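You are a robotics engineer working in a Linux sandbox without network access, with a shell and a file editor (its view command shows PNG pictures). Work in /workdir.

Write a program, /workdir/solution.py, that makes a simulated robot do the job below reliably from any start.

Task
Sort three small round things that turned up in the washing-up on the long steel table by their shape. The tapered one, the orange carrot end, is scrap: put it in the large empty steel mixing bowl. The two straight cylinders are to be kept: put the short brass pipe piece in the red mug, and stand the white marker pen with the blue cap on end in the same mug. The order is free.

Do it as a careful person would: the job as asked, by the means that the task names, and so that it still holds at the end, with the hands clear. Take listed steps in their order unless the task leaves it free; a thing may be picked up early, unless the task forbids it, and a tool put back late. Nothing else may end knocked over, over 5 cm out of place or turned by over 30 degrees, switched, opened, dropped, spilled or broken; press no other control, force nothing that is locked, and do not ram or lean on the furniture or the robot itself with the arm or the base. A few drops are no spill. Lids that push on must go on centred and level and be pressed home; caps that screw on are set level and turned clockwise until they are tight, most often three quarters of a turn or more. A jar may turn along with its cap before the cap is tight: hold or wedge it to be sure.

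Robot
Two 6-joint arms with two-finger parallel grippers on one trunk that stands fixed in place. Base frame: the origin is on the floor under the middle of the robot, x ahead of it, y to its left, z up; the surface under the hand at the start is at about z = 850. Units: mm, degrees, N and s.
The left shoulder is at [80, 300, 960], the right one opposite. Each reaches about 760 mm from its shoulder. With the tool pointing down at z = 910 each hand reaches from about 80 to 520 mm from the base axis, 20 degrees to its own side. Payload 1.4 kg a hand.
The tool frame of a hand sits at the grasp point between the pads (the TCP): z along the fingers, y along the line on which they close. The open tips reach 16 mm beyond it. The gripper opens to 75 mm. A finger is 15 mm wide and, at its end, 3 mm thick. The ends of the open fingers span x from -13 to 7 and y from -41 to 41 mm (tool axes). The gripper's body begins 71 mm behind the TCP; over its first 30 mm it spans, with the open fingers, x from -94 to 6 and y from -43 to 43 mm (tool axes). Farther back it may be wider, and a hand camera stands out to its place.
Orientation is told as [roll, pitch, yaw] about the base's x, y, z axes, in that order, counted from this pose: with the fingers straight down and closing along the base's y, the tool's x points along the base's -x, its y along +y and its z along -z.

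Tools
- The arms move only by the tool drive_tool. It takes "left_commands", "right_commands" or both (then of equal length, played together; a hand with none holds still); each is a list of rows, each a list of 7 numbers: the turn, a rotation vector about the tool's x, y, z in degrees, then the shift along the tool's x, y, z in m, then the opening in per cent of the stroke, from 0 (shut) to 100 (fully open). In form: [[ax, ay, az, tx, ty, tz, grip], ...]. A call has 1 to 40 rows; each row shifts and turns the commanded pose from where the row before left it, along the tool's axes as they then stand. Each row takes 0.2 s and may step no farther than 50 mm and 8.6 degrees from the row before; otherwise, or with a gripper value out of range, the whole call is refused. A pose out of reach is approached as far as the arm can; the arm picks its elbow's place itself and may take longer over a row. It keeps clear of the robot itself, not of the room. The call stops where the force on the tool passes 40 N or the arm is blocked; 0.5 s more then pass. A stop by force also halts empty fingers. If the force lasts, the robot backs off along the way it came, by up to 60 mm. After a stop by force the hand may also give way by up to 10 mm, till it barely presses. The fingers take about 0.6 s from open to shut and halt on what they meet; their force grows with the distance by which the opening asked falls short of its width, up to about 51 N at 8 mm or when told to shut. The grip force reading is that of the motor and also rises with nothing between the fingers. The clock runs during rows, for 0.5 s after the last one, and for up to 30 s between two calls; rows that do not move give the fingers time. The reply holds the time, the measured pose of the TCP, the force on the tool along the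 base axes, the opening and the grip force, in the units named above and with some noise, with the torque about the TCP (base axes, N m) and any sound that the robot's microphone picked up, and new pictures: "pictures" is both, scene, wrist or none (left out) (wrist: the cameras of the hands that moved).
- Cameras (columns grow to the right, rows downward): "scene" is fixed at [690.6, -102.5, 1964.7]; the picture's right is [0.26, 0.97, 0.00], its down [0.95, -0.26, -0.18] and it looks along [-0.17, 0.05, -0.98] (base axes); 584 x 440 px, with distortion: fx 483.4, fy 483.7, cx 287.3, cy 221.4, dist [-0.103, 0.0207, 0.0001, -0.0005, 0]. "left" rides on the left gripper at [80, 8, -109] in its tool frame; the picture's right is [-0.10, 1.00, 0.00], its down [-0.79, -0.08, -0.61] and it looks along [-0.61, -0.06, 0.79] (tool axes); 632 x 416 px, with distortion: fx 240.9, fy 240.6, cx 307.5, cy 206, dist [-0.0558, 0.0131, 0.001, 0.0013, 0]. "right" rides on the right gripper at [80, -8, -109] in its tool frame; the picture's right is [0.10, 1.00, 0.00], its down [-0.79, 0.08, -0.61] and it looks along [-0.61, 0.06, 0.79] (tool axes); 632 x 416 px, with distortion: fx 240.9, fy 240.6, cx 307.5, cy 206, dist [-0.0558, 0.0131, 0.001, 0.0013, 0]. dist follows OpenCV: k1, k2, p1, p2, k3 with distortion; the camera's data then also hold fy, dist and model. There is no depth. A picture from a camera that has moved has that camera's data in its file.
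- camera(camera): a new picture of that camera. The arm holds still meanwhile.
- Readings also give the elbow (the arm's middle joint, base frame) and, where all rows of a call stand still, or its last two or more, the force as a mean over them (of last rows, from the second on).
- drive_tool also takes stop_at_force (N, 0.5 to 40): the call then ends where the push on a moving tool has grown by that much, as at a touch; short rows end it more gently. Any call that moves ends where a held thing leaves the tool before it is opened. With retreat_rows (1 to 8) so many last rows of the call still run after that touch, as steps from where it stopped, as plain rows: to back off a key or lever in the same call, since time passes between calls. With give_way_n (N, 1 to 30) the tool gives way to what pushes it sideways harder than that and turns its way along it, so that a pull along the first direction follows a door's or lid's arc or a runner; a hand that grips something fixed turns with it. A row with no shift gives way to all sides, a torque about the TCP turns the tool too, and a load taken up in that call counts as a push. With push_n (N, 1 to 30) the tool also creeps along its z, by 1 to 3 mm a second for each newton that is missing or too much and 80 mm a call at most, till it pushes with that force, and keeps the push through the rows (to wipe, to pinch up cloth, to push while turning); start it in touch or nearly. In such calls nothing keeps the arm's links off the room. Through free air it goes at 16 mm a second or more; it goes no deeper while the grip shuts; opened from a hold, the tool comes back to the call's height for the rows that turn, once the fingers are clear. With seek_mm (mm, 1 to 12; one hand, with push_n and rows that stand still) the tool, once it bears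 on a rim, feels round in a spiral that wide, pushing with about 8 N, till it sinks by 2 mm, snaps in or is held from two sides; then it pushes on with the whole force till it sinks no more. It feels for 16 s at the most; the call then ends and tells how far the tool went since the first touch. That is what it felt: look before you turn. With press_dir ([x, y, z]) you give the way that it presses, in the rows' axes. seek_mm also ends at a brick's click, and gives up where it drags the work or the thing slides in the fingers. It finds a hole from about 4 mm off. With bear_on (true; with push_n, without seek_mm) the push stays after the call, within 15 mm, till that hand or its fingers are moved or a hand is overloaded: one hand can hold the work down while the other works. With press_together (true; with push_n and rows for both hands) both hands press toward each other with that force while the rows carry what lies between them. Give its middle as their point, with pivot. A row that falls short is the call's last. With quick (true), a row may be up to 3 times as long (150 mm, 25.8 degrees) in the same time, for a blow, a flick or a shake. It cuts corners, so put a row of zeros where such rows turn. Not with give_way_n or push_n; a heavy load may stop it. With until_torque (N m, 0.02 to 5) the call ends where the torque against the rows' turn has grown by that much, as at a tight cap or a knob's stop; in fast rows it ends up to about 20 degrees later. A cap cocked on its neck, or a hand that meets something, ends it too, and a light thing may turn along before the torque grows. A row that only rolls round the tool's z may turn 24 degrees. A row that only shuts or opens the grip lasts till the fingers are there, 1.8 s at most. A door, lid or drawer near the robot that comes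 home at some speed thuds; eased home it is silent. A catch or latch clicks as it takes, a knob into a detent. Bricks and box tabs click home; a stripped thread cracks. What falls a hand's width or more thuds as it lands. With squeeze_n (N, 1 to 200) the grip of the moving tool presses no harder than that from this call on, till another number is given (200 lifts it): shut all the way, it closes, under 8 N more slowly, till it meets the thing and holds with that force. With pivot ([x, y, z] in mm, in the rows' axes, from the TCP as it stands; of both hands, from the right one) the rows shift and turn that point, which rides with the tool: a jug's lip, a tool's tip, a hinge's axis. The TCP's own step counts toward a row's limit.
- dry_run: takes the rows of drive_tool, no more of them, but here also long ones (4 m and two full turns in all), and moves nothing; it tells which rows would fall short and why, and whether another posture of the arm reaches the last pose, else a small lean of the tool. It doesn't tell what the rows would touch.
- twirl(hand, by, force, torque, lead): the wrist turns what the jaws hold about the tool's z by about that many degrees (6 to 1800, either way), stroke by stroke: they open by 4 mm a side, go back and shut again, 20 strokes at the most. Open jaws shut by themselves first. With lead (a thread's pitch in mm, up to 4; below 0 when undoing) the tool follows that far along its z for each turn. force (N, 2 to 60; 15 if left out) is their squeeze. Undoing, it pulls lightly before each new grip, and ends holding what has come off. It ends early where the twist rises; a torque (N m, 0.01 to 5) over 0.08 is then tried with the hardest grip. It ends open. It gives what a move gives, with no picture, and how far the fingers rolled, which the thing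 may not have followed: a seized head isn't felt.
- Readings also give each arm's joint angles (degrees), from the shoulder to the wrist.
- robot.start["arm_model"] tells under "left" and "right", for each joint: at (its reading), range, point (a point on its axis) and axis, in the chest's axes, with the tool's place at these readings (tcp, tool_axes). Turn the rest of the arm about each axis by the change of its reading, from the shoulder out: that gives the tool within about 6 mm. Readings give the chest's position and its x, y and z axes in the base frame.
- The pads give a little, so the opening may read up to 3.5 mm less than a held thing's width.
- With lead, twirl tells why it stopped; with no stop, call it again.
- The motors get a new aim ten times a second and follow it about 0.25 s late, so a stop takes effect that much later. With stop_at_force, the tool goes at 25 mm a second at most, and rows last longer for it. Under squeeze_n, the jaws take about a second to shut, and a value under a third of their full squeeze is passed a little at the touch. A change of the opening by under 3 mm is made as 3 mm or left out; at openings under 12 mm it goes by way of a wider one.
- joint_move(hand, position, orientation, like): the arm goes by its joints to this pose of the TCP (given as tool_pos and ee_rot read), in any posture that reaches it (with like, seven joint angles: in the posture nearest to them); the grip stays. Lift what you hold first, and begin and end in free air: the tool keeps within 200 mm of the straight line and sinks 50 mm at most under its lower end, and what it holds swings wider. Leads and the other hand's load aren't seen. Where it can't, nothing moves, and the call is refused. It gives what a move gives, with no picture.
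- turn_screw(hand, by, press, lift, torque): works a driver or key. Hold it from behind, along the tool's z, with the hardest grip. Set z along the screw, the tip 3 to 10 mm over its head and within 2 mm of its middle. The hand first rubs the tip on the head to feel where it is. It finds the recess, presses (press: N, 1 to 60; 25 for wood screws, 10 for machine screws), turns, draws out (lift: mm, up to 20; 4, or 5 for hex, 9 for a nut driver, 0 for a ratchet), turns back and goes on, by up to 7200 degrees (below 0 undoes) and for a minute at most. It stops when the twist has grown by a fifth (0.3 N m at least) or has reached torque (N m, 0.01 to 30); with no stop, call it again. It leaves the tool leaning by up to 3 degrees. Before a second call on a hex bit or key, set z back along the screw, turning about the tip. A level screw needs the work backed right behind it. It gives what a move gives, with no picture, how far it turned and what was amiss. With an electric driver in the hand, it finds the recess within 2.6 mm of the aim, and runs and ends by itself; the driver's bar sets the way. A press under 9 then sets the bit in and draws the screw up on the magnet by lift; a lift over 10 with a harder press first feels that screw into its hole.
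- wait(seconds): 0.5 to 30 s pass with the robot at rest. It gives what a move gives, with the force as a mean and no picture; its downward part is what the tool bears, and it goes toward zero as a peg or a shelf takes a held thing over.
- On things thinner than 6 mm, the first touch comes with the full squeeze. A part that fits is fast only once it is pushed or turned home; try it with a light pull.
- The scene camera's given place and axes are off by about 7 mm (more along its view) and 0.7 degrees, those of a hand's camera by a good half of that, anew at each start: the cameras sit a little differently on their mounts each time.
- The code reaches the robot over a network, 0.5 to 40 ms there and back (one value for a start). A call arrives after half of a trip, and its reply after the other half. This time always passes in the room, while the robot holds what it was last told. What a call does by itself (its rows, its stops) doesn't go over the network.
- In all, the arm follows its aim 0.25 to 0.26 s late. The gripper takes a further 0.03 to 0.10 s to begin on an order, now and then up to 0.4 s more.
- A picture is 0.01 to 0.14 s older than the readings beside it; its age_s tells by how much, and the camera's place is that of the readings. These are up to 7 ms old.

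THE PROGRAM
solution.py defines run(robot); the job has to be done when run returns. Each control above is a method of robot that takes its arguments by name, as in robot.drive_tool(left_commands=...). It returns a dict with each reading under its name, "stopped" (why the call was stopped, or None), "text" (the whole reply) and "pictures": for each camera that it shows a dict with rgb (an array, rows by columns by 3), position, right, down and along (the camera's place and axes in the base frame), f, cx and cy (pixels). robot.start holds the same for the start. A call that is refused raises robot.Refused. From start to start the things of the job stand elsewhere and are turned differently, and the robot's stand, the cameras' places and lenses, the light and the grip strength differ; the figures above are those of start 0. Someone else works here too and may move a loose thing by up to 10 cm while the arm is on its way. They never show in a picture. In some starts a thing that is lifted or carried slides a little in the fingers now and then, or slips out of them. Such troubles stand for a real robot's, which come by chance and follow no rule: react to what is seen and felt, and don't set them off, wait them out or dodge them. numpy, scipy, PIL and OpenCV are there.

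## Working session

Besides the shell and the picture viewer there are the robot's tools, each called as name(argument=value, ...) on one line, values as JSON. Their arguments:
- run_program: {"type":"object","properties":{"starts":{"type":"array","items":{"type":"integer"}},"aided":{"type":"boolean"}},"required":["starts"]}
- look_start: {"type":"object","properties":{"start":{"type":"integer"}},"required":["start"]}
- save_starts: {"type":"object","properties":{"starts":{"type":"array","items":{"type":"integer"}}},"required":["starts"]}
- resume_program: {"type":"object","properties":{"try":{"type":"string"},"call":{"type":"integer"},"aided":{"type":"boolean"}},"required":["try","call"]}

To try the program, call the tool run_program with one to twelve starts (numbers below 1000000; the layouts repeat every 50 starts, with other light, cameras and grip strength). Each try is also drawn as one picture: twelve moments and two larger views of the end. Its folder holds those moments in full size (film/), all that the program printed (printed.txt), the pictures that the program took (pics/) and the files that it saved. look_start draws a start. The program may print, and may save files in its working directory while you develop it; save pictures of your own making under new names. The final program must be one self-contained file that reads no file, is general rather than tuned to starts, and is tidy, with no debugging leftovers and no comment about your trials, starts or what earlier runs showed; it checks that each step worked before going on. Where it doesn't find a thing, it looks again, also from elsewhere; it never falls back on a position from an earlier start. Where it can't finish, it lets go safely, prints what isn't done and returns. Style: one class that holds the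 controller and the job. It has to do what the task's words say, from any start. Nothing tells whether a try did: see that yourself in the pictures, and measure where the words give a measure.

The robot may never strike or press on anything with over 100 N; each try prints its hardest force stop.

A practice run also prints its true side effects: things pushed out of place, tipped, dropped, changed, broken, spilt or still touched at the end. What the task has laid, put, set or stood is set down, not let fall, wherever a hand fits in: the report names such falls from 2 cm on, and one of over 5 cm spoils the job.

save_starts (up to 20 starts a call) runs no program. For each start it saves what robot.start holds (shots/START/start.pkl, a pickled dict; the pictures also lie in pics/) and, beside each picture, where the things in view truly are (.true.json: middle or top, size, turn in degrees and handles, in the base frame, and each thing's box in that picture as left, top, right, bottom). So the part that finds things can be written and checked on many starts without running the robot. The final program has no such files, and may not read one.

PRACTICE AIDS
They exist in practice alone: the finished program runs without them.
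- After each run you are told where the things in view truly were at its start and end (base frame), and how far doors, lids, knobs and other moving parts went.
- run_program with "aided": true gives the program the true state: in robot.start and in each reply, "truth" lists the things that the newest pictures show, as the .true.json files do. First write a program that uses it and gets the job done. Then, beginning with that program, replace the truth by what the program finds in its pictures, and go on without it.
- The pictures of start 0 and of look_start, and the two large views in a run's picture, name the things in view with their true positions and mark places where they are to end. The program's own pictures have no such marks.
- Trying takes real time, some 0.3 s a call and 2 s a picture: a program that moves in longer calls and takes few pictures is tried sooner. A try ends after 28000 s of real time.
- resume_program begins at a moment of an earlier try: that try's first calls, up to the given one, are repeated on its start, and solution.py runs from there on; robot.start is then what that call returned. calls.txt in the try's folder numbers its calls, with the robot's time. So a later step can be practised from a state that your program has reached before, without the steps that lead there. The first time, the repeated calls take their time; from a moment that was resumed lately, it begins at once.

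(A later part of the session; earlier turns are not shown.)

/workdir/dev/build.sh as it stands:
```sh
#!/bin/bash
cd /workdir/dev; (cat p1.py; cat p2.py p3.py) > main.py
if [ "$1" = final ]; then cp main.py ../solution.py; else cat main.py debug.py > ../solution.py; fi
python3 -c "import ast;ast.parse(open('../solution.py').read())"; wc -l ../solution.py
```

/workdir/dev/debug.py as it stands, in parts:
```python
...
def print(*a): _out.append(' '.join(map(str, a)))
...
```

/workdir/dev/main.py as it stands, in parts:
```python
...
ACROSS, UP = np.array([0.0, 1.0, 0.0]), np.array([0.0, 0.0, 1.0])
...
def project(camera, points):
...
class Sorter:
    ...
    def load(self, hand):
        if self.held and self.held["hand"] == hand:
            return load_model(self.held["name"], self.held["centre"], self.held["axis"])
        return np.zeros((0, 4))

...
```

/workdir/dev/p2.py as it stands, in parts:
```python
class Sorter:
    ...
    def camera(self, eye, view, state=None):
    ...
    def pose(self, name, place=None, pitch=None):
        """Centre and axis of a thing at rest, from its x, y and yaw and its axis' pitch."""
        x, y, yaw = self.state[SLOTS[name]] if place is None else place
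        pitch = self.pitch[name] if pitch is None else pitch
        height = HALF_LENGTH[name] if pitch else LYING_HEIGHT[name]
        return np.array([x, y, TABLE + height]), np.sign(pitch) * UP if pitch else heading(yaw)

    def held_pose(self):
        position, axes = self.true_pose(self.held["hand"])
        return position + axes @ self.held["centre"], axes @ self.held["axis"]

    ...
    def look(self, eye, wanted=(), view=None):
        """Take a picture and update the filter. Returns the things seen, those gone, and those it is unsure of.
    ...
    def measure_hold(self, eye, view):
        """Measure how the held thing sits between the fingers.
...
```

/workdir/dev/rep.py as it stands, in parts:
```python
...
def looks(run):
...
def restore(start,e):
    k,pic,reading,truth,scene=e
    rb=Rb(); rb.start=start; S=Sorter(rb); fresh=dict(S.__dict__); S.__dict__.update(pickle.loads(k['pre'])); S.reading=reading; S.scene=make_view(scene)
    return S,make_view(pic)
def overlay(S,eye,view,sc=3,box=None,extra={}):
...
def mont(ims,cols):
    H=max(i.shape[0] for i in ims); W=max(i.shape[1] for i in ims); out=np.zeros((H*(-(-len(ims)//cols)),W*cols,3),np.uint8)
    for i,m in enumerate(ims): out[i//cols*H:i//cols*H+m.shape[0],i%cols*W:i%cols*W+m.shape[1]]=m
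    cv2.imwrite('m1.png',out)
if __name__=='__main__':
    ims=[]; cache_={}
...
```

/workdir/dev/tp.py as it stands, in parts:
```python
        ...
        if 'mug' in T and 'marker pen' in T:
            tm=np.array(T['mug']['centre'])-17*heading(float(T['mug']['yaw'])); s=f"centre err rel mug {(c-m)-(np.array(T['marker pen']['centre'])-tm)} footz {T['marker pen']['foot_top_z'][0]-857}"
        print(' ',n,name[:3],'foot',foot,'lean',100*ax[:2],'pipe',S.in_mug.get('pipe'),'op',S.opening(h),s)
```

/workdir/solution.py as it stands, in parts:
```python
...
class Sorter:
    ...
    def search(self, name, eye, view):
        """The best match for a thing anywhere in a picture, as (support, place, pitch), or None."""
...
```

View /workdir/runs/033_start81/film.png

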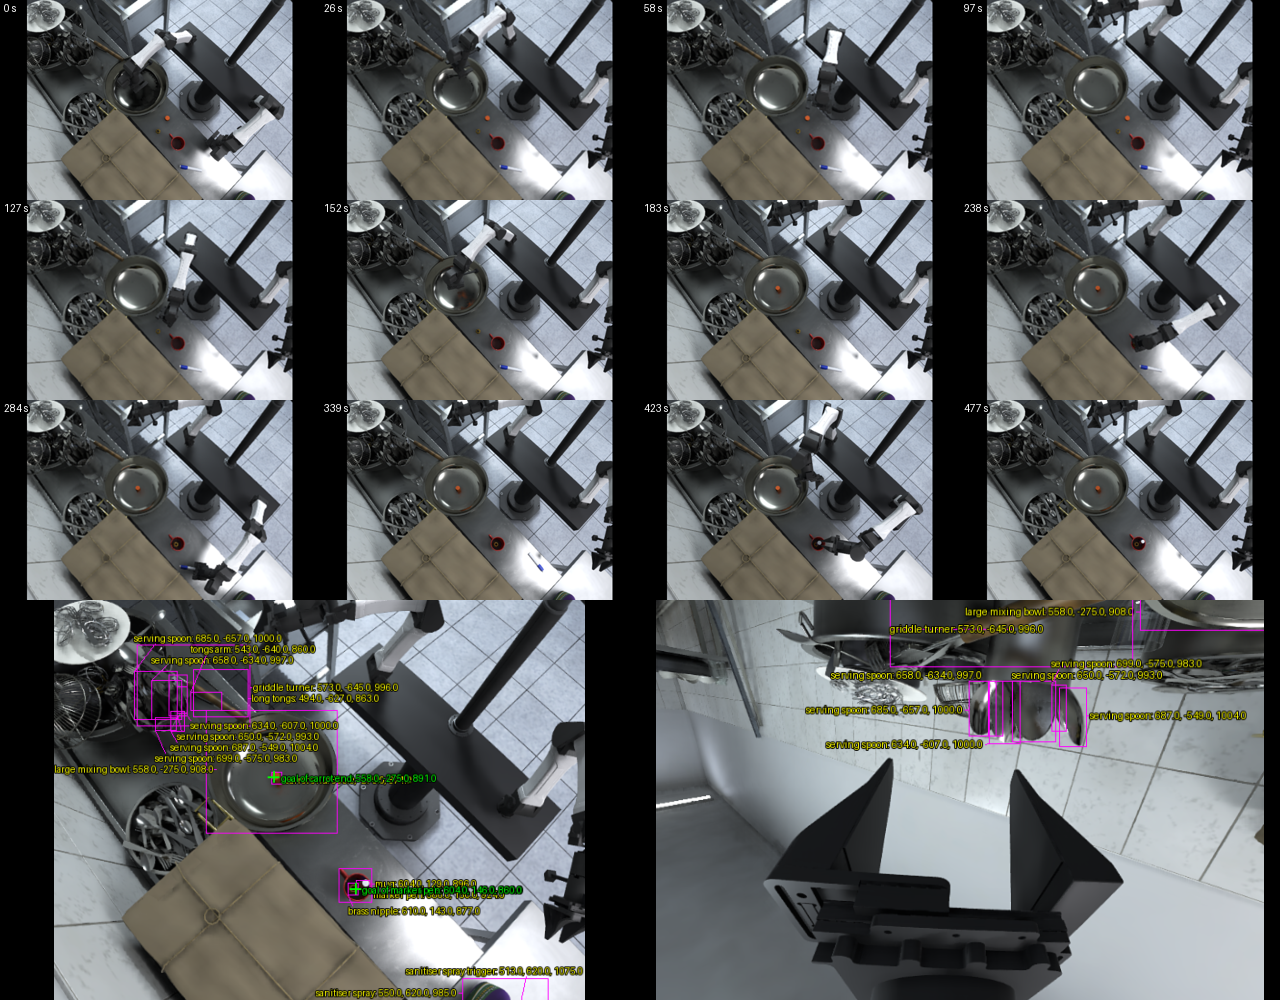

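run_program(starts=[150,151,153,155,156,157,158,160,161,163,164,166], aided=true)

```text
start 150: the program ran to its end; ended at 368 s after 172 calls; force stops 0; side effects: none; picture: runs/034_start150/film.png
truly, at the start (base frame, mm): carrot end middle [496.0, -54.0, 867.0], turned 44.0 degrees; large mixing bowl middle [558.0, -275.0, 908.0], turned -90.0 degrees; brass nipple middle [524.0, 16.0, 870.0], turned -145.0 degrees; mug middle [628.0, -21.0, 896.0], turned -164.0 degrees; marker pen middle [593.0, 231.0, 859.0], turned -76.0 degrees; stemmed glass middle [715.0, -455.0, 918.0], turned -90.0 degrees; brass stand middle [762.0, -195.0, 970.0], turned -82.0 degrees; long tongs middle [494.0, -627.0, 863.0], turned -77.0 degrees; teaspoon middle [815.0, -341.0, 971.0], turned -86.0 degrees; serving spoon middle [687.0, -549.0, 1004.0], turned 99.0 degrees; table spoon middle [820.0, -305.0, 1000.0], turned -110.0 degrees; table fork middle [820.0, -316.0, 986.0], turned -96.0 degrees; serving spoon middle [650.0, -572.0, 993.0], turned 136.0 degrees; tongs arm middle [543.0, -640.0, 860.0], turned to -0.0 degrees (shut 0.0, open 14.0); table fork middle [811.0, -352.0, 1004.0], turned -68.0 degrees; griddle turner middle [573.0, -645.0, 996.0], turned -75.0 degrees
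truly, at the end (base frame, mm): carrot end middle [558.0, -274.0, 871.0], turned 20.0 degrees; large mixing bowl middle [558.0, -275.0, 908.0], turned -90.0 degrees; brass nipple middle [656.0, -15.0, 877.0], turned -127.0 degrees; mug middle [625.0, -23.0, 896.0], turned -164.0 degrees; marker pen middle [625.0, -27.0, 924.0], turned 148.0 degrees; sanitiser spray trigger middle [513.0, 620.0, 1075.0], turned to -0.0 degrees (shut 0.0, open 20.0); griddle turner middle [573.0, -645.0, 996.0], turned -75.0 degrees; sanitiser spray middle [550.0, 620.0, 985.0], turned 0.0 degrees; serving spoon middle [634.0, -607.0, 1000.0], turned 119.0 degrees; serving spoon middle [650.0, -572.0, 993.0], turned 136.0 degrees; serving spoon middle [658.0, -634.0, 997.0], turned 92.0 degrees; serving spoon middle [687.0, -549.0, 1004.0], turned 99.0 degrees; long tongs middle [494.0, -627.0, 863.0], turned -77.0 degrees; serving spoon middle [699.0, -575.0, 983.0], turned 75.0 degrees; tongs arm middle [543.0, -640.0, 860.0], turned to -0.0 degrees (shut 0.0, open 14.0); serving spoon middle [685.0, -657.0, 1000.0], turned -66.0 degrees
truly, parts that move: tongs arm turns from 0 (shut) to 14 (open) degrees: -0 at the start, -0 to -0 on the way, -0 at the end; sanitiser spray trigger turns from 0 (shut) to 20 (open) degrees: -0 at the start, -0 to -0 on the way, -0 at the end
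[]

start 151: the program ran to its end; ended at 505 s after 236 calls; force stops 0; side effects: none; picture: runs/034_start151/film.png
truly, at the start (base frame, mm): carrot end middle [598.0, 11.0, 867.0], turned 7.0 degrees; large mixing bowl middle [558.0, -225.0, 908.0], turned -90.0 degrees; brass nipple middle [489.0, 77.0, 870.0], turned 77.0 degrees; mug middle [575.0, 132.0, 896.0], turned -104.0 degrees; marker pen middle [582.0, 255.0, 859.0], turned 150.0 degrees; long tongs middle [494.0, -577.0, 863.0], turned -77.0 degrees; tongs arm middle [543.0, -590.0, 860.0], turned to -0.0 degrees (shut 0.0, open 14.0); griddle turner middle [573.0, -595.0, 996.0], turned -75.0 degrees; sanitiser spray middle [550.0, 670.0, 985.0], turned 0.0 degrees; serving spoon middle [650.0, -522.0, 993.0], turned 136.0 degrees; serving spoon middle [634.0, -557.0, 1000.0], turned 119.0 degrees; stemmed glass middle [715.0, -405.0, 918.0], turned -90.0 degrees; serving spoon middle [687.0, -499.0, 1004.0], turned 99.0 degrees; tall steel pot middle [691.0, -549.0, 950.0], turned -90.0 degrees
truly, at the end (base frame, mm): carrot end middle [609.0, -224.0, 871.0], turned -1.0 degrees; large mixing bowl middle [558.0, -225.0, 908.0], turned -90.0 degrees; brass nipple middle [585.0, 153.0, 877.0], turned 161.0 degrees; mug middle [568.0, 134.0, 896.0], turned -105.0 degrees; marker pen middle [552.0, 159.0, 924.0], turned 75.0 degrees; griddle turner middle [573.0, -595.0, 996.0], turned -75.0 degrees; serving spoon middle [634.0, -557.0, 1000.0], turned 119.0 degrees; serving spoon middle [650.0, -522.0, 993.0], turned 136.0 degrees; sanitiser spray middle [550.0, 670.0, 985.0], turned 0.0 degrees; serving spoon middle [658.0, -584.0, 997.0], turned 92.0 degrees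; long tongs middle [494.0, -577.0, 863.0], turned -77.0 degrees; serving spoon middle [687.0, -499.0, 1004.0], turned 99.0 degrees; tongs arm middle [543.0, -590.0, 860.0], turned to -0.0 degrees (shut 0.0, open 14.0); serving spoon middle [685.0, -607.0, 1000.0], turned -66.0 degrees; serving spoon middle [699.0, -525.0, 983.0], turned 75.0 degrees; serving spoon middle [722.0, -594.0, 996.0], turned -10.0 degrees
truly, parts that move: tongs arm turns from 0 (shut) to 14 (open) degrees: -0 at the start, -0 to -0 on the way, -0 at the end; sanitiser spray trigger turns from 0 (shut) to 20 (open) degrees: -0 at the start, -0 to -0 on the way, -0 at the end
[]

start 153: the program ran to its end; ended at 372 s after 176 calls; force stops 0; side effects: none; picture: runs/034_start153/film.png
truly, at the start (base frame, mm): carrot end middle [629.0, -103.0, 867.0], turned 144.0 degrees; large mixing bowl middle [608.0, -325.0, 908.0], turned -90.0 degrees; brass nipple middle [537.0, 74.0, 870.0], turned -92.0 degrees; mug middle [673.0, 15.0, 896.0], turned 168.0 degrees; marker pen middle [582.0, 213.0, 859.0], turned 67.0 degrees; sanitiser spray middle [600.0, 570.0, 985.0], turned 0.0 degrees; sanitiser spray trigger middle [563.0, 570.0, 1075.0], turned to -0.0 degrees (shut 0.0, open 20.0)
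truly, at the end (base frame, mm): carrot end middle [660.0, -311.0, 871.0], turned 170.0 degrees; large mixing bowl middle [608.0, -325.0, 908.0], turned -90.0 degrees; brass nipple middle [702.0, 5.0, 877.0], turned -42.0 degrees; mug middle [673.0, 14.0, 896.0], turned 168.0 degrees; marker pen middle [671.0, 7.0, 924.0], turned 64.0 degrees; sanitiser spray trigger middle [563.0, 570.0, 1075.0], turned to -0.0 degrees (shut 0.0, open 20.0); sanitiser spray middle [600.0, 570.0, 985.0], turned 0.0 degrees; griddle turner middle [623.0, -695.0, 996.0], turned -75.0 degrees; serving spoon middle [684.0, -657.0, 1000.0], turned 119.0 degrees; serving spoon middle [700.0, -622.0, 993.0], turned 136.0 degrees; long tongs middle [544.0, -677.0, 863.0], turned -77.0 degrees; serving spoon middle [737.0, -599.0, 1004.0], turned 99.0 degrees; serving spoon middle [708.0, -684.0, 997.0], turned 92.0 degrees; tongs arm middle [593.0, -690.0, 860.0], turned to -0.0 degrees (shut 0.0, open 14.0); serving spoon middle [749.0, -625.0, 983.0], turned 75.0 degrees; sponge middle [597.0, 752.0, 866.0]
truly, parts that move: sanitiser spray trigger turns from 0 (shut) to 20 (open) degrees: -0 at the start, -0 to -0 on the way, -0 at the end; tongs arm turns from 0 (shut) to 14 (open) degrees: -0 at the start, -0 to -0 on the way, -0 at the end
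[]

start 155: the program ran to its end; ended at 402 s after 197 calls; force stops 0; side effects: none; picture: runs/034_start155/film.png
truly, at the start (base frame, mm): carrot end middle [515.0, 35.0, 867.0], turned 120.0 degrees; large mixing bowl middle [608.0, -225.0, 908.0], turned -90.0 degrees; brass nipple middle [617.0, 143.0, 870.0], turned 171.0 degrees; mug middle [669.0, 47.0, 896.0], turned 8.0 degrees; marker pen middle [557.0, 257.0, 859.0], turned 171.0 degrees; long tongs middle [544.0, -577.0, 863.0], turned -77.0 degrees; tongs arm middle [593.0, -590.0, 860.0], turned to -0.0 degrees (shut 0.0, open 14.0); griddle turner middle [623.0, -595.0, 996.0], turned -75.0 degrees
truly, at the end (base frame, mm): carrot end middle [615.0, -220.0, 871.0], turned 108.0 degrees; large mixing bowl middle [608.0, -225.0, 908.0], turned -90.0 degrees; brass nipple middle [658.0, 44.0, 877.0], turned 153.0 degrees; mug middle [667.0, 48.0, 896.0], turned 8.0 degrees; marker pen middle [638.0, 31.0, 921.0], turned 109.0 degrees; griddle turner middle [623.0, -595.0, 996.0], turned -75.0 degrees; serving spoon middle [684.0, -557.0, 1000.0], turned 119.0 degrees; long tongs middle [544.0, -577.0, 863.0], turned -77.0 degrees; serving spoon middle [700.0, -522.0, 993.0], turned 136.0 degrees; serving spoon middle [708.0, -584.0, 997.0], turned 92.0 degrees; tongs arm middle [593.0, -590.0, 860.0], turned to -0.0 degrees (shut 0.0, open 14.0); serving spoon middle [737.0, -499.0, 1004.0], turned 99.0 degrees; serving spoon middle [735.0, -607.0, 1000.0], turned -65.0 degrees; serving spoon middle [749.0, -525.0, 983.0], turned 75.0 degrees; table fork middle [617.0, -815.0, 970.0], turned 103.0 degrees; serving spoon middle [677.0, -717.0, 1014.0], turned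 -77.0 degrees
truly, parts that move: tongs arm turns from 0 (shut) to 14 (open) degrees: -0 at the start, -0 to -0 on the way, -0 at the end; sanitiser spray trigger turns from 0 (shut) to 20 (open) degrees: -0 at the start, -0 to -0 on the way, -0 at the end
[]

start 156: the program ran to its end; ended at 370 s after 181 calls; force stops 0; side effects: none; picture: runs/034_start156/film.png
truly, at the start (base frame, mm): carrot end middle [470.0, -63.0, 867.0], turned -78.0 degrees; large mixing bowl middle [558.0, -325.0, 908.0], turned -90.0 degrees; brass nipple middle [537.0, -18.0, 870.0], turned 85.0 degrees; mug middle [636.0, -59.0, 896.0], turned -82.0 degrees; marker pen middle [482.0, 121.0, 859.0], turned 123.0 degrees; brass stand middle [762.0, -245.0, 970.0], turned -82.0 degrees; stemmed glass middle [715.0, -505.0, 918.0], turned -90.0 degrees; sanitiser spray middle [550.0, 570.0, 985.0], turned 0.0 degrees; table spoon middle [820.0, -355.0, 1000.0], turned -110.0 degrees; sanitiser spray trigger middle [513.0, 570.0, 1075.0], turned to -0.0 degrees (shut 0.0, open 20.0); table fork middle [820.0, -366.0, 986.0], turned -96.0 degrees; table fork middle [811.0, -402.0, 1004.0], turned -68.0 degrees; table spoon middle [827.0, -398.0, 959.0], turned -65.0 degrees; serving spoon middle [687.0, -599.0, 1004.0], turned 99.0 degrees; teaspoon middle [829.0, -411.0, 990.0], turned -63.0 degrees; teaspoon middle [847.0, -378.0, 1005.0], turned 86.0 degrees
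truly, at the end (base frame, mm): carrot end middle [553.0, -327.0, 871.0], turned -133.0 degrees; large mixing bowl middle [558.0, -325.0, 908.0], turned -90.0 degrees; brass nipple middle [646.0, -36.0, 877.0], turned 115.0 degrees; mug middle [636.0, -59.0, 896.0], turned -82.0 degrees; marker pen middle [643.0, -55.0, 919.0], turned 175.0 degrees; sanitiser spray trigger middle [513.0, 570.0, 1075.0], turned to -0.0 degrees (shut 0.0, open 20.0); sanitiser spray middle [550.0, 570.0, 985.0], turned 0.0 degrees; griddle turner middle [573.0, -695.0, 996.0], turned -75.0 degrees; serving spoon middle [634.0, -657.0, 1000.0], turned 119.0 degrees; serving spoon middle [650.0, -622.0, 993.0], turned 136.0 degrees; serving spoon middle [687.0, -599.0, 1004.0], turned 99.0 degrees; serving spoon middle [658.0, -684.0, 997.0], turned 92.0 degrees; long tongs middle [494.0, -677.0, 863.0], turned -77.0 degrees; serving spoon middle [699.0, -625.0, 983.0], turned 75.0 degrees; tongs arm middle [543.0, -690.0, 860.0], turned to -0.0 degrees (shut 0.0, open 14.0); serving spoon middle [685.0, -707.0, 1000.0], turned -66.0 degrees
truly, parts that move: sanitiser spray trigger turns from 0 (shut) to 20 (open) degrees: -0 at the start, -0 to -0 on the way, -0 at the end; tongs arm turns from 0 (shut) to 14 (open) degrees: -0 at the start, -0 to -0 on the way, -0 at the end
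[]

start 157: the program ran to its end; ended at 457 s after 220 calls; force stops 0; side effects: none; picture: runs/034_start157/film.png
truly, at the start (base frame, mm): carrot end middle [470.0, -52.0, 867.0], turned 76.0 degrees; large mixing bowl middle [558.0, -325.0, 908.0], turned -90.0 degrees; brass nipple middle [595.0, 73.0, 870.0], turned -84.0 degrees; mug middle [614.0, -30.0, 896.0], turned 154.0 degrees; marker pen middle [584.0, 173.0, 859.0], turned -18.0 degrees; brass stand middle [762.0, -245.0, 970.0], turned -82.0 degrees; stemmed glass middle [715.0, -505.0, 918.0], turned -90.0 degrees; sanitiser spray middle [550.0, 570.0, 985.0], turned 0.0 degrees; table spoon middle [820.0, -355.0, 1000.0], turned -110.0 degrees; table fork middle [820.0, -366.0, 986.0], turned -96.0 degrees; teaspoon middle [815.0, -391.0, 971.0], turned -86.0 degrees; table fork middle [811.0, -402.0, 1004.0], turned -68.0 degrees; table spoon middle [827.0, -398.0, 959.0], turned -65.0 degrees; table fork middle [863.0, -379.0, 961.0], turned 114.0 degrees; serving spoon middle [687.0, -599.0, 1004.0], turned 99.0 degrees; teaspoon middle [829.0, -411.0, 990.0], turned -63.0 degrees
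truly, at the end (base frame, mm): carrot end middle [558.0, -326.0, 871.0], turned 64.0 degrees; large mixing bowl middle [558.0, -325.0, 908.0], turned -90.0 degrees; brass nipple middle [630.0, -44.0, 880.0], turned -55.0 degrees; mug middle [619.0, -28.0, 896.0], turned 158.0 degrees; marker pen middle [654.0, -24.0, 929.0], turned -84.0 degrees; sanitiser spray middle [550.0, 570.0, 985.0], turned 0.0 degrees; griddle turner middle [573.0, -695.0, 996.0], turned -75.0 degrees; serving spoon middle [634.0, -657.0, 1000.0], turned 119.0 degrees; serving spoon middle [650.0, -622.0, 993.0], turned 136.0 degrees; serving spoon middle [687.0, -599.0, 1004.0], turned 99.0 degrees; serving spoon middle [658.0, -684.0, 997.0], turned 92.0 degrees; long tongs middle [494.0, -677.0, 863.0], turned -77.0 degrees; serving spoon middle [699.0, -625.0, 983.0], turned 75.0 degrees; tongs arm middle [543.0, -690.0, 860.0], turned to -0.0 degrees (shut 0.0, open 14.0); serving spoon middle [685.0, -707.0, 1000.0], turned -66.0 degrees; sponge middle [547.0, 752.0, 866.0]
truly, parts that move: tongs arm turns from 0 (shut) to 14 (open) degrees: -0 at the start, -0 to -0 on the way, -0 at the end; sanitiser spray trigger turns from 0 (shut) to 20 (open) degrees: -0 at the start, -0 to -0 on the way, -0 at the end
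[]

start 158: the program ran to its end; ended at 463 s after 208 calls; force stops 0; side effects: none; picture: runs/034_start158/film.png
truly, at the start (base frame, mm): carrot end middle [495.0, 77.0, 867.0], turned -57.0 degrees; large mixing bowl middle [558.0, -275.0, 908.0], turned -90.0 degrees; brass nipple middle [511.0, 0.0, 870.0], turned -53.0 degrees; mug middle [621.0, 56.0, 896.0], turned 96.0 degrees; marker pen middle [549.0, 234.0, 859.0], turned -120.0 degrees; stemmed glass middle [715.0, -455.0, 918.0], turned -90.0 degrees; brass stand middle [762.0, -195.0, 970.0], turned -82.0 degrees; long tongs middle [494.0, -627.0, 863.0], turned -77.0 degrees; table spoon middle [820.0, -305.0, 1000.0], turned -110.0 degrees; serving spoon middle [687.0, -549.0, 1004.0], turned 99.0 degrees; table fork middle [820.0, -316.0, 986.0], turned -96.0 degrees; tongs arm middle [543.0, -640.0, 860.0], turned to -0.0 degrees (shut 0.0, open 14.0); serving spoon middle [650.0, -572.0, 993.0], turned 136.0 degrees; table fork middle [811.0, -352.0, 1004.0], turned -68.0 degrees; griddle turner middle [573.0, -645.0, 996.0], turned -75.0 degrees; table spoon middle [827.0, -348.0, 959.0], turned -65.0 degrees
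truly, at the end (base frame, mm): carrot end middle [553.0, -270.0, 871.0], turned -95.0 degrees; large mixing bowl middle [558.0, -275.0, 908.0], turned -90.0 degrees; brass nipple middle [637.0, 30.0, 877.0], turned 4.0 degrees; mug middle [622.0, 55.0, 896.0], turned 95.0 degrees; marker pen middle [633.0, 44.0, 920.0], turned 164.0 degrees; griddle turner middle [573.0, -645.0, 996.0], turned -75.0 degrees; serving spoon middle [634.0, -607.0, 1000.0], turned 119.0 degrees; serving spoon middle [650.0, -572.0, 993.0], turned 136.0 degrees; serving spoon middle [658.0, -634.0, 997.0], turned 92.0 degrees; serving spoon middle [687.0, -549.0, 1004.0], turned 99.0 degrees; long tongs middle [494.0, -627.0, 863.0], turned -77.0 degrees; tongs arm middle [543.0, -640.0, 860.0], turned to -0.0 degrees (shut 0.0, open 14.0); serving spoon middle [699.0, -575.0, 983.0], turned 75.0 degrees; serving spoon middle [685.0, -657.0, 1000.0], turned -65.0 degrees; tall steel pot middle [691.0, -599.0, 950.0], turned -90.0 degrees; serving spoon middle [722.0, -644.0, 996.0], turned -10.0 degrees
truly, parts that move: tongs arm turns from 0 (shut) to 14 (open) degrees: -0 at the start, -0 to -0 on the way, -0 at the end; sanitiser spray trigger turns from 0 (shut) to 20 (open) degrees: -0 at the start, -0 to -0 on the way, -0 at the end
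['Setback: a move of the left arm ended early (stopped in row 18 (left hand): the held thing left the tool; the commanded pose is now the measured one)']

start 160: the program ran to its end; ended at 465 s after 222 calls; force stops 0; side effects: none; picture: runs/034_start160/film.png
truly, at the start (base frame, mm): carrot end middle [500.0, -49.0, 867.0], turned 76.0 degrees; large mixing bowl middle [558.0, -275.0, 908.0], turned -90.0 degrees; brass nipple middle [509.0, 15.0, 870.0], turned 170.0 degrees; mug middle [621.0, 12.0, 896.0], turned 112.0 degrees; marker pen middle [600.0, 180.0, 859.0], turned -4.0 degrees; stemmed glass middle [715.0, -455.0, 918.0], turned -90.0 degrees; brass stand middle [762.0, -195.0, 970.0], turned -82.0 degrees; long tongs middle [494.0, -627.0, 863.0], turned -77.0 degrees; teaspoon middle [815.0, -341.0, 971.0], turned -86.0 degrees; table spoon middle [820.0, -305.0, 1000.0], turned -110.0 degrees; serving spoon middle [687.0, -549.0, 1004.0], turned 99.0 degrees; table fork middle [820.0, -316.0, 986.0], turned -96.0 degrees; serving spoon middle [650.0, -572.0, 993.0], turned 136.0 degrees; table fork middle [811.0, -352.0, 1004.0], turned -68.0 degrees; griddle turner middle [573.0, -645.0, 996.0], turned -75.0 degrees; table spoon middle [827.0, -348.0, 959.0], turned -65.0 degrees
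truly, at the end (base frame, mm): carrot end middle [553.0, -270.0, 871.0], turned 71.0 degrees; large mixing bowl middle [558.0, -275.0, 908.0], turned -90.0 degrees; brass nipple middle [639.0, -11.0, 877.0], turned -137.0 degrees; mug middle [620.0, 12.0, 896.0], turned 112.0 degrees; marker pen middle [606.0, -7.0, 924.0], turned -53.0 degrees; griddle turner middle [573.0, -645.0, 996.0], turned -75.0 degrees; serving spoon middle [634.0, -607.0, 1000.0], turned 119.0 degrees; serving spoon middle [650.0, -572.0, 993.0], turned 136.0 degrees; serving spoon middle [658.0, -634.0, 997.0], turned 92.0 degrees; serving spoon middle [687.0, -549.0, 1004.0], turned 99.0 degrees; long tongs middle [494.0, -627.0, 863.0], turned -77.0 degrees; serving spoon middle [699.0, -575.0, 983.0], turned 75.0 degrees; serving spoon middle [685.0, -657.0, 1000.0], turned -65.0 degrees; serving spoon middle [722.0, -644.0, 996.0], turned -10.0 degrees; tall steel pot middle [691.0, -599.0, 950.0], turned -90.0 degrees; serving spoon middle [748.0, -578.0, 1000.0], turned -26.0 degrees
truly, parts that move: sanitiser spray trigger turns from 0 (shut) to 20 (open) degrees: -0 at the start, -0 to -0 on the way, -0 at the end
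[]

start 161: the program ran to its end; ended at 426 s after 193 calls; force stops 0; side effects: none; picture: runs/034_start161/film.png
truly, at the start (base frame, mm): carrot end middle [523.0, -41.0, 867.0], turned 174.0 degrees; large mixing bowl middle [558.0, -275.0, 908.0], turned -90.0 degrees; brass nipple middle [512.0, 21.0, 870.0], turned 122.0 degrees; mug middle [627.0, 48.0, 896.0], turned 62.0 degrees; marker pen middle [559.0, 296.0, 859.0], turned 37.0 degrees; stemmed glass middle [715.0, -455.0, 918.0], turned -90.0 degrees; brass stand middle [762.0, -195.0, 970.0], turned -82.0 degrees; long tongs middle [494.0, -627.0, 863.0], turned -77.0 degrees; teaspoon middle [815.0, -341.0, 971.0], turned -86.0 degrees; serving spoon middle [687.0, -549.0, 1004.0], turned 99.0 degrees; table spoon middle [820.0, -305.0, 1000.0], turned -110.0 degrees; table fork middle [820.0, -316.0, 986.0], turned -96.0 degrees; serving spoon middle [650.0, -572.0, 993.0], turned 136.0 degrees; table fork middle [811.0, -352.0, 1004.0], turned -68.0 degrees; griddle turner middle [573.0, -645.0, 996.0], turned -75.0 degrees; table spoon middle [827.0, -348.0, 959.0], turned -65.0 degrees
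truly, at the end (base frame, mm): carrot end middle [552.0, -279.0, 871.0], turned -152.0 degrees; large mixing bowl middle [558.0, -275.0, 908.0], turned -90.0 degrees; brass nipple middle [627.0, 31.0, 877.0], turned 100.0 degrees; mug middle [623.0, 49.0, 896.0], turned 63.0 degrees; marker pen middle [596.0, 36.0, 924.0], turned 50.0 degrees; sanitiser spray trigger middle [513.0, 620.0, 1075.0], turned to -0.0 degrees (shut 0.0, open 20.0); griddle turner middle [573.0, -645.0, 996.0], turned -75.0 degrees; serving spoon middle [634.0, -607.0, 1000.0], turned 119.0 degrees; serving spoon middle [650.0, -572.0, 993.0], turned 136.0 degrees; sanitiser spray middle [550.0, 620.0, 985.0], turned 0.0 degrees; serving spoon middle [658.0, -634.0, 997.0], turned 92.0 degrees; serving spoon middle [687.0, -549.0, 1004.0], turned 99.0 degrees; long tongs middle [494.0, -627.0, 863.0], turned -77.0 degrees; serving spoon middle [699.0, -575.0, 983.0], turned 75.0 degrees; serving spoon middle [685.0, -657.0, 1000.0], turned -66.0 degrees; serving spoon middle [722.0, -644.0, 996.0], turned -10.0 degrees
truly, parts that move: sanitiser spray trigger turns from 0 (shut) to 20 (open) degrees: -0 at the start, -0 to -0 on the way, -0 at the end
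['Setback: the pipe has moved']

start 163: the program ran to its end; ended at 387 s after 179 calls; force stops 0; side effects: none; picture: runs/034_start163/film.png
truly, at the start (base frame, mm): carrot end middle [478.0, 30.0, 867.0], turned 78.0 degrees; large mixing bowl middle [560.0, -225.0, 908.0], turned -90.0 degrees; brass nipple middle [489.0, 104.0, 870.0], turned 128.0 degrees; mug middle [616.0, 79.0, 896.0], turned 170.0 degrees; marker pen middle [585.0, 288.0, 859.0], turned 141.0 degrees; long tongs middle [494.0, -577.0, 863.0], turned -77.0 degrees; tongs arm middle [543.0, -590.0, 860.0], turned to -0.0 degrees (shut 0.0, open 14.0); griddle turner middle [573.0, -595.0, 996.0], turned -75.0 degrees; sanitiser spray middle [550.0, 670.0, 985.0], turned 0.0 degrees; serving spoon middle [650.0, -522.0, 993.0], turned 136.0 degrees; serving spoon middle [634.0, -557.0, 1000.0], turned 119.0 degrees; stemmed glass middle [715.0, -405.0, 918.0], turned -90.0 degrees; sanitiser spray trigger middle [513.0, 670.0, 1075.0], turned to -0.0 degrees (shut 0.0, open 20.0); serving spoon middle [687.0, -499.0, 1004.0], turned 99.0 degrees; tall steel pot middle [691.0, -549.0, 950.0], turned -90.0 degrees; serving spoon middle [658.0, -584.0, 997.0], turned 92.0 degrees
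truly, at the end (base frame, mm): carrot end middle [564.0, -230.0, 871.0], turned 70.0 degrees; large mixing bowl middle [560.0, -225.0, 908.0], turned -90.0 degrees; brass nipple middle [644.0, 73.0, 877.0], turned 166.0 degrees; mug middle [618.0, 80.0, 896.0], turned 170.0 degrees; marker pen middle [618.0, 89.0, 924.0], turned -177.0 degrees; sanitiser spray trigger middle [513.0, 670.0, 1075.0], turned to -0.0 degrees (shut 0.0, open 20.0); griddle turner middle [573.0, -595.0, 996.0], turned -75.0 degrees; serving spoon middle [634.0, -557.0, 1000.0], turned 119.0 degrees; serving spoon middle [650.0, -522.0, 993.0], turned 136.0 degrees; long tongs middle [494.0, -577.0, 863.0], turned -77.0 degrees; serving spoon middle [658.0, -584.0, 997.0], turned 92.0 degrees; sanitiser spray middle [550.0, 670.0, 985.0], turned 0.0 degrees; serving spoon middle [687.0, -499.0, 1004.0], turned 99.0 degrees; tongs arm middle [543.0, -590.0, 860.0], turned to -0.0 degrees (shut 0.0, open 14.0); serving spoon middle [685.0, -607.0, 1000.0], turned -65.0 degrees; serving spoon middle [699.0, -525.0, 983.0], turned 75.0 degrees
truly, parts that move: tongs arm turns from 0 (shut) to 14 (open) degrees: -0 at the start, -0 to -0 on the way, -0 at the end; sanitiser spray trigger turns from 0 (shut) to 20 (open) degrees: -0 at the start, -0 to -0 on the way, -0 at the end
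[]

start 164: the program ran to its end; ended at 445 s after 220 calls; force stops 0; side effects: none; picture: runs/034_start164/film.png
truly, at the start (base frame, mm): carrot end middle [548.0, -54.0, 867.0], turned 147.0 degrees; large mixing bowl middle [608.0, -275.0, 908.0], turned -90.0 degrees; brass nipple middle [579.0, 30.0, 870.0], turned -41.0 degrees; mug middle [677.0, 92.0, 896.0], turned -178.0 degrees; marker pen middle [591.0, 260.0, 859.0], turned -75.0 degrees; sanitiser spray middle [600.0, 620.0, 985.0], turned 0.0 degrees; long tongs middle [544.0, -627.0, 863.0], turned -77.0 degrees; tongs arm middle [593.0, -640.0, 860.0], turned to -0.0 degrees (shut 0.0, open 14.0)
truly, at the end (base frame, mm): carrot end middle [646.0, -274.0, 870.0], turned 88.0 degrees; large mixing bowl middle [608.0, -275.0, 908.0], turned -90.0 degrees; brass nipple middle [706.0, 90.0, 877.0], turned 1.0 degrees; mug middle [677.0, 93.0, 896.0], turned -177.0 degrees; marker pen middle [678.0, 107.0, 924.0], turned 170.0 degrees; griddle turner middle [623.0, -645.0, 996.0], turned -75.0 degrees; sanitiser spray middle [600.0, 620.0, 985.0], turned 0.0 degrees; serving spoon middle [684.0, -607.0, 1000.0], turned 119.0 degrees; serving spoon middle [700.0, -572.0, 993.0], turned 136.0 degrees; long tongs middle [544.0, -627.0, 863.0], turned -77.0 degrees; serving spoon middle [708.0, -634.0, 997.0], turned 92.0 degrees; serving spoon middle [737.0, -549.0, 1004.0], turned 99.0 degrees; tongs arm middle [593.0, -640.0, 860.0], turned to -0.0 degrees (shut 0.0, open 14.0); serving spoon middle [749.0, -575.0, 983.0], turned 75.0 degrees; serving spoon middle [735.0, -657.0, 1000.0], turned -65.0 degrees; tall steel pot middle [741.0, -599.0, 950.0],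 turned -90.0 degrees
truly, parts that move: tongs arm turns from 0 (shut) to 14 (open) degrees: -0 at the start, -0 to -0 on the way, -0 at the end; sanitiser spray trigger turns from 0 (shut) to 20 (open) degrees: -0 at the start, -0 to -0 on the way, -0 at the end
['Setback: a move of the left arm ended early (stopped in row 4 (left hand): the held thing left the tool; the commanded pose is now the measured one)']

start 166: the program ran to its end; ended at 361 s after 180 calls; force stops 0; side effects: none; picture: runs/034_start166/film.png
truly, at the start (base frame, mm): carrot end middle [528.0, -25.0, 867.0], turned 142.0 degrees; large mixing bowl middle [608.0, -275.0, 908.0], turned -90.0 degrees; brass nipple middle [524.0, 104.0, 870.0], turned 166.0 degrees; mug middle [664.0, -11.0, 896.0], turned -159.0 degrees; marker pen middle [555.0, 263.0, 859.0], turned -50.0 degrees; sanitiser spray middle [600.0, 620.0, 985.0], turned 0.0 degrees; long tongs middle [544.0, -627.0, 863.0], turned -77.0 degrees; sanitiser spray trigger middle [563.0, 620.0, 1075.0], turned to -0.0 degrees (shut 0.0, open 20.0); tongs arm middle [593.0, -640.0, 860.0], turned to -0.0 degrees (shut 0.0, open 14.0)
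truly, at the end (base frame, mm): carrot end middle [610.0, -271.0, 871.0], turned 126.0 degrees; large mixing bowl middle [608.0, -275.0, 908.0], turned -90.0 degrees; brass nipple middle [682.0, -6.0, 877.0], turned -170.0 degrees; mug middle [658.0, -17.0, 896.0], turned -162.0 degrees; marker pen middle [656.0, -21.0, 923.0], turned -129.0 degrees; sanitiser spray trigger middle [563.0, 620.0, 1075.0], turned to -0.0 degrees (shut 0.0, open 20.0); griddle turner middle [623.0, -645.0, 996.0], turned -75.0 degrees; serving spoon middle [684.0, -607.0, 1000.0], turned 119.0 degrees; sanitiser spray middle [600.0, 620.0, 985.0], turned 0.0 degrees; serving spoon middle [700.0, -572.0, 993.0], turned 136.0 degrees; long tongs middle [544.0, -627.0, 863.0], turned -77.0 degrees; serving spoon middle [708.0, -634.0, 997.0], turned 92.0 degrees; serving spoon middle [737.0, -549.0, 1004.0], turned 99.0 degrees; tongs arm middle [593.0, -640.0, 860.0], turned to -0.0 degrees (shut 0.0, open 14.0); serving spoon middle [749.0, -575.0, 983.0], turned 75.0 degrees; serving spoon middle [735.0, -657.0, 1000.0], turned -66.0 degrees
truly, parts that move: sanitiser spray trigger turns from 0 (shut) to 20 (open) degrees: -0 at the start, -0 to -0 on the way, -0 at the end; tongs arm turns from 0 (shut) to 14 (open) degrees: -0 at the start, -0 to -0 on the way, -0 at the end
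[]
```

```bash
cd /workdir/runs && tail -32 034_start157/out.txt | cut -c1-250; ls 034_start157/pics | tail -14
```

```text
  -> True
[170] opening right 0 -> 16.7 f=25.3
[174] t=366 look right gone=[] unsure=[] | held c=[45.8 -0.2 28.8] ax=[91.4 -0.4 40.7] op=16.7 err=[-3.6 -4.9 -0.8] true=[550. -52. 901.] (0.3s)
[175] opening left 75 -> 75.1 f=0.0
    route left n=45 clear=[ 62.  67.  43.  54.  71.  92. 116. 135. 150. 128. 100.  72.] (0.3s)
[178] t=378 look left gone=[] unsure=[] mug[-0.4 -3.7] | held c=[45.8 -0.2 28.8] ax=[91.4 -0.4 40.7] op=16.7 err=[-3.2 -5.1 -0.8] true=[550. -52. 901.] (0.4s)
[178] APPROACH right mug-> sc=17.7 p=[633.  -24.5 976. ] az=30 tilt=68 way=[-12.5 -21.7 105. ] q=[25. 40. 76. -3.  4. -4.] op=None yaw=0.0 stroke=None
    route right n=74 clear=[17. 32. 39. 34. 33. 30. 31. 38. 53. 46. 31.] (0.6s)
[182] t=397 look right gone=[] unsure=[] | held c=[45.9 -0.2 28.6] ax=[91.4 -0.3 40.6] op=16.7 err=[-0.9 -4.4  2.7] true=[ 630.  -37. 1026.] (0.3s)
[183] t=397 look left gone=[] unsure=[] mug[-0.5 -3.8] | held c=[45.9 -0.2 28.6] ax=[91.4 -0.3 40.6] op=16.7 err=[-0.9 -4.4  2.7] true=[ 630.  -37. 1026.] (0.3s)
    SIDE c=[49.5 -0.1 30.3] ax=[92.1 -0.3 39. ] foot=[ -0.6  -0.4 101.3] relerr=[-0.2 -0.5 -1.3] (0.0s)
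[187] t=401 look right gone=[] unsure=[] | held c=[53.2 -0.2 31.6] ax=[92.1 -0.5 39. ] op=16.7 err=[-2.7 -1.3 -6.2] true=[645. -20. 978.] (0.3s)
[188] t=401 look left gone=[] unsure=[] mug[-0.4 -3.7] | held c=[53.2 -0.2 31.6] ax=[92.1 -0.5 39. ] op=16.7 err=[-2.7 -1.3 -6.2] true=[645. -20. 978.] (0.3s)
    SIDE c=[53.9 -0.2 31.2] ax=[92.4 -0.5 38.2] foot=[11.4 18.9 47.9] relerr=[-2.8  2.1 -6.7] (0.0s)
  -> False
[188] APPROACH right mug-> sc=16.6 p=[643.5 -27.5 984.2] az=0 tilt=68 way=[-21.7 -12.5 105. ] q=[ 32.  46.  62.   7. -30.  11.] op=None yaw=0.0 stroke=None
    route right n=19 clear=[31. 32. 31. 31. 31. 31. 30. 30. 30. 30. 31. 31. 31. 31. 32. 32. 33. 34. 35.] (0.3s)
[194] t=412 look right gone=[] unsure=[] | held c=[53.1 -0.3 30.8] ax=[92.4 -0.7 38.2] op=16.7 err=[-1.1 -4.5 -5.7] true=[ 632.  -37. 1036.] (0.3s)
[195] t=412 look left gone=[] unsure=[] mug[-0.3 -3.7] | held c=[53.1 -0.3 30.8] ax=[92.4 -0.7 38.2] op=16.7 err=[-1.1 -4.5 -5.7] true=[ 632.  -37. 1036.] (0.3s)
    SIDE c=[50.2 -0.4 31.2] ax=[92.2 -0.7 38.8] foot=[  2.2  -1.4 109.4] relerr=[ 0.7 -0.9 -3.2] (0.0s)
[201] t=419 look right gone=[] unsure=[] | held c=[53.1 -0.2 32. ] ax=[92.2 -0.7 38.8] op=16.7 err=[-0.6 -2.  -5.4] true=[651. -26. 975.] (0.3s)
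[202] t=419 look left gone=[] unsure=[] mug[-0.4 -3.7] | held c=[53.1 -0.2 32. ] ax=[92.2 -0.7 38.8] op=16.7 err=[-0.6 -2.  -5.4] true=[651. -26. 975.] (0.3s)
    SIDE c=[54.5 -0.2 31.8] ax=[92.3 -0.7 38.4] foot=[18.7 11.7 44.9] relerr=[-0.9  1.7 -6.6] (0.0s)
  -> True
[207] t=425 look left gone=[] unsure=[] mug[-3.3 -6.1] | held c=[54.5 -0.2 31.8] ax=[92.3 -0.7 38.4] op=16.7 err=[-0.6 -2.6 -6.5] true=[652. -25. 929.] (0.3s)
    SIDE c=[54.9 -0.2 30.8] ax=[92.5 -0.7 37.9] foot=[19.6 12.3 -1. ] relerr=[ 1.5  3.4 -6.5] (0.0s)
[208] opening right 33 -> 32.8 f=0.1
    route left n=46 clear=[ 73. 101. 130. 150. 135. 117.  92.  71.  53.  47.  73.  62.] (0.3s)
    route right n=50 clear=[30. 53. 54. 58. 64. 66. 88. 61. 56. 61.] (0.4s)
[220] t=457 look scene gone=[] unsure=[] carrot[-0.4 -4.6] (0.1s)
    mug masses {'pipe': array([ -6., -15.]), 'pen': array([0., 0.])} true [ -4.8  -9.6 -16. ]
[220] t=457 look scene gone=[] unsure=[] carrot[-0.4 -4.6] (0.1s)
219_left.json
219_left.png
226_right.json
226_right.png
227_left.json
227_left.png
233_right.json
233_right.png
234_left.json
234_left.png
239_left.json
239_left.png
254_scene.json
254_scene.png
```

```bash
cd /workdir/dev && cat > /tmp/v4.py <<'EOF'
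import sys
args=sys.argv[1:]; sys.argv=['x']
exec(open('rep.py').read().split("if __name__")[0])
start,E=looks(args[0]); ims=[]
for i in map(int,args[1:]):
    e=E[i]; k=e[0]; S,view=restore(start,e); r=S.look(k['eye'],k['wanted'],view); cam=S.camera(k['eye'],view)
    print(i,k['eye'],{n:(e[3][n]['centre'],e[3][n].get('tilt'),e[3][n].get('foot_top_z')) for n in ('mug','brass nipple','marker pen') if n in e[3]})
    if S.held and k['eye']!=S.held['hand'] and k['eye']!='scene': S.measure_hold(k['eye'],view)
    u=project(cam,S.pose('mug')[0]+40*UP); w=60 if k['eye']=='scene' else 130
    im=overlay(S,k['eye'],view,480/w,(u[0]-w/2,u[1]-w*.6,w,w*1.2),{S.held['name']:S.held_pose()} if S.held and k['eye']!=S.held['hand'] else {}) if k['eye']!='scene' else cv2.resize(view['rgb'][int(u[1]-36):int(u[1]+36),int(u[0]-30):int(u[0]+30),::-1].astype(np.uint8),None,fx=8,fy=8,interpolation=cv2.INTER_CUBIC)
    cv2.putText(im,str(i),(5,20),0,.7,(0,255,255),2); ims.append(im)
mont(ims,4)
EOF
PYTHONPATH=.:$PYTHONPATH python3 /tmp/v4.py 034_start157 188 202 207 220; grep -E "mug masses" ../runs/034_start157/out.txt
```

```text
188 left {'mug': ([616.0, -30.0, 896.0], 0, [850.0, 942.0]), 'brass nipple': ([628.0, -44.0, 879.0], 47, [852.0, 905.0]), 'marker pen': ([645.0, -20.0, 978.0], 91, [911.0, 1045.0])}
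202 left {'mug': ([616.0, -30.0, 896.0], 0, [850.0, 942.0]), 'brass nipple': ([628.0, -44.0, 879.0], 47, [852.0, 905.0]), 'marker pen': ([651.0, -26.0, 975.0], 90, [908.0, 1042.0])}
207 left {'mug': ([619.0, -28.0, 896.0], 0, [850.0, 942.0]), 'brass nipple': ([630.0, -44.0, 880.0], 36, [853.0, 906.0]), 'marker pen': ([652.0, -25.0, 929.0], 91, [862.0, 996.0])}
220 scene {'mug': ([619.0, -28.0, 896.0], 0, [850.0, 942.0]), 'brass nipple': ([630.0, -44.0, 880.0], 36, [853.0, 906.0]), 'marker pen': ([654.0, -24.0, 929.0], 89, [862.0, 996.0])}
    mug masses {} true [-34.3 110.5 -26. ]
    mug masses {} true [-34.3 110.5 -26. ]
    mug masses {} true [-34.3 110.5 -26. ]
    mug masses {} true [-34.3 110.5 -26. ]
    mug masses {'pipe': array([-10., -17.])} true [ -3.5  -8.1 -17. ]
    mug masses {'pipe': array([-10., -18.])} true [ -3.5  -8.1 -17. ]
    mug masses {'pipe': array([ -6., -15.]), 'pen': array([0., 0.])} true [ -4.8  -9.6 -16. ]
```

View /workdir/dev/m1.png

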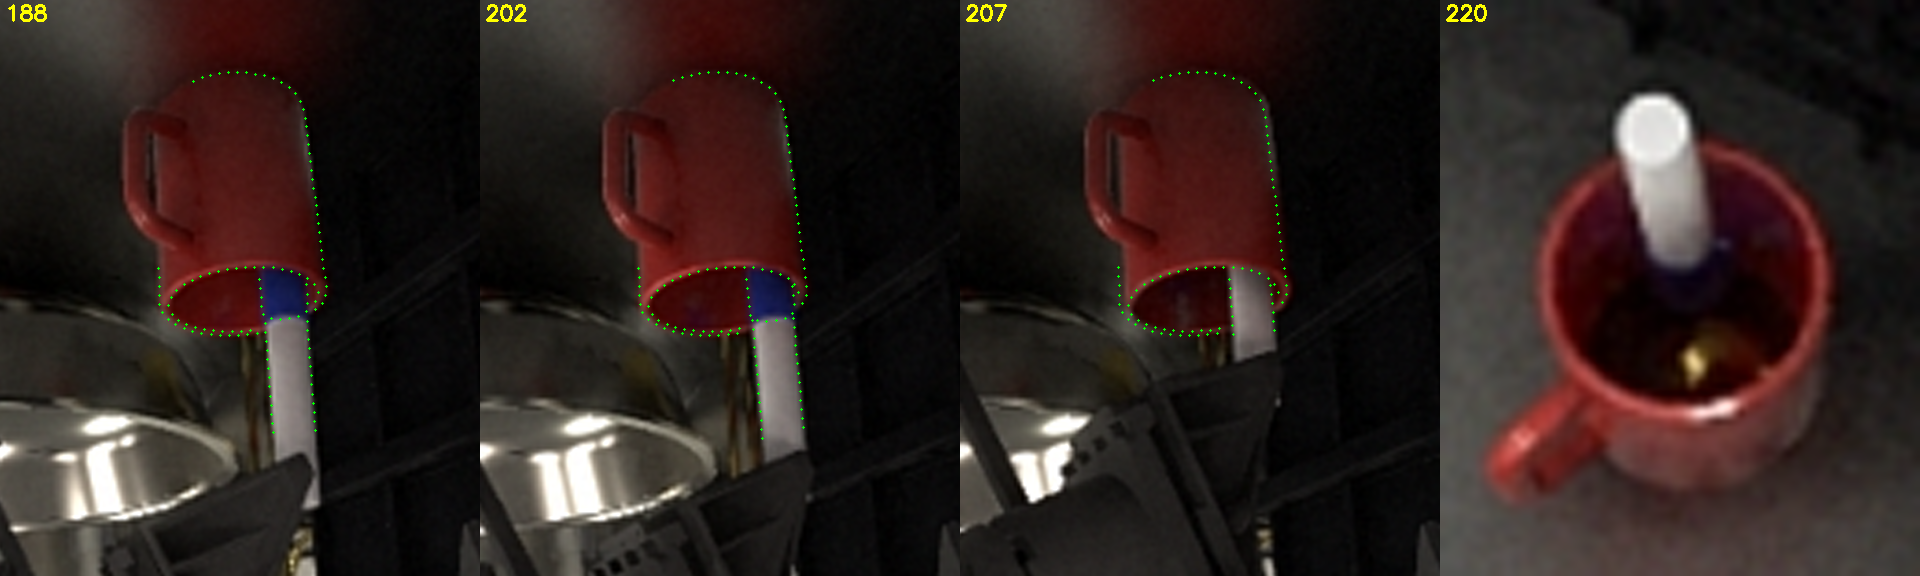

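```bash
cd /workdir/dev && cat > /tmp/mm.py <<'EOF'
import pickle,glob,numpy as np,os,re
for d in sorted(glob.glob('../runs/03[34]_*')):
    L=pickle.load(open(d+'/log.pkl','rb')); n=-1; last=None; out=[]
    ap=[(int(m[1]),m[2]) for m in re.finditer(r'\[(\d+)\] APPROACH (\w+ \w+->\S*)',open(d+'/out.txt').read())]
    for name,k,r in L:
        if name=='look': continue
        n+=1
        for t in r.get('truth') or []:
            if t['name']=='mug':
                c=np.array(t['centre'])
                if last is not None and np.abs(c-last).max()>2.5:
                    prev=[a for i,a in ap if i<n]; out.append((n,(c-last)[:2].tolist(),t['tilt'],prev[-2:]))
                last=c
    if out: print(d[8:],out)
EOF
python3 /tmp/mm.py
```

```text
033_start81 [(118, [4.0, 1.0], 0, ['left pipe->mug', 'left mug->'])]
034_start151 [(202, [-5.0, 0.0], 0, ['left mug->', 'left mug->'])]
```

```bash
cd /workdir/dev && ./build.sh final && python3 - <<'EOF'
import ast,re,collections
src=open('../solution.py').read(); tree=ast.parse(src)
print('long',[(i+1,len(l)) for i,l in enumerate(src.split('\n')) if len(l)>120])
loads=collections.Counter()
for n in ast.walk(tree):
    if isinstance(n,ast.Name) and isinstance(n.ctx,ast.Load): loads[n.id]+=1
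    if isinstance(n,ast.Attribute) and isinstance(n.ctx,ast.Load): loads[n.attr]+=1
for n in ast.walk(tree):
    if isinstance(n,ast.FunctionDef):
        if not loads[n.name]: print('unused def',n.name)
        st={m.id for m in ast.walk(n) if isinstance(m,ast.Name) and isinstance(m.ctx,ast.Store)}|{a.arg for a in n.args.args}
        ld={m.id for m in ast.walk(n) if isinstance(m,ast.Name) and isinstance(m.ctx,ast.Load)}
        u=st-ld-{'_','self'}
        if u: print('unused local',n.name,u)
    if isinstance(n,ast.Attribute) and isinstance(n.ctx,ast.Store) and not loads[n.attr]: print('unused attr',n.attr)
for n in tree.body:
    if isinstance(n,ast.Assign):
        for m in ast.walk(n.targets[0]):
            if isinstance(m,ast.Name) and not loads[m.id]: print('unused const',m.id)
    if isinstance(n,(ast.Import,ast.ImportFrom)):
        for a in n.names:
            if not loads[a.asname or a.name]: print('unused import',a.name)
print([l.strip() for l in src.split('\n') if re.search(r'\b(open\(|pickle|truth|debug|trial run|start \d|print\()',l)])
EOF
sed -n 462,472p ../solution.py
```

```text
1702 ../solution.py
long []
unused def run
unused def __init__
['print(f"Not done: the {name} is not in the {GOALS[name]}.")', 'print("Setback:", setback)']
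        t = -(faces[:, :3] @ eye + faces[:, 3]) / np.where(np.abs(rate) < 1e-9, 1e-9, rate)
        hidden |= np.where(rate < 0, t, 0.0).max(1) < np.where(rate > 0, t, 1.0).min(1)
    return hidden


class Sorter:
    """The controller and the job."""

    def __init__(self, robot):
        self.robot = robot
        self.reading = robot.start
```

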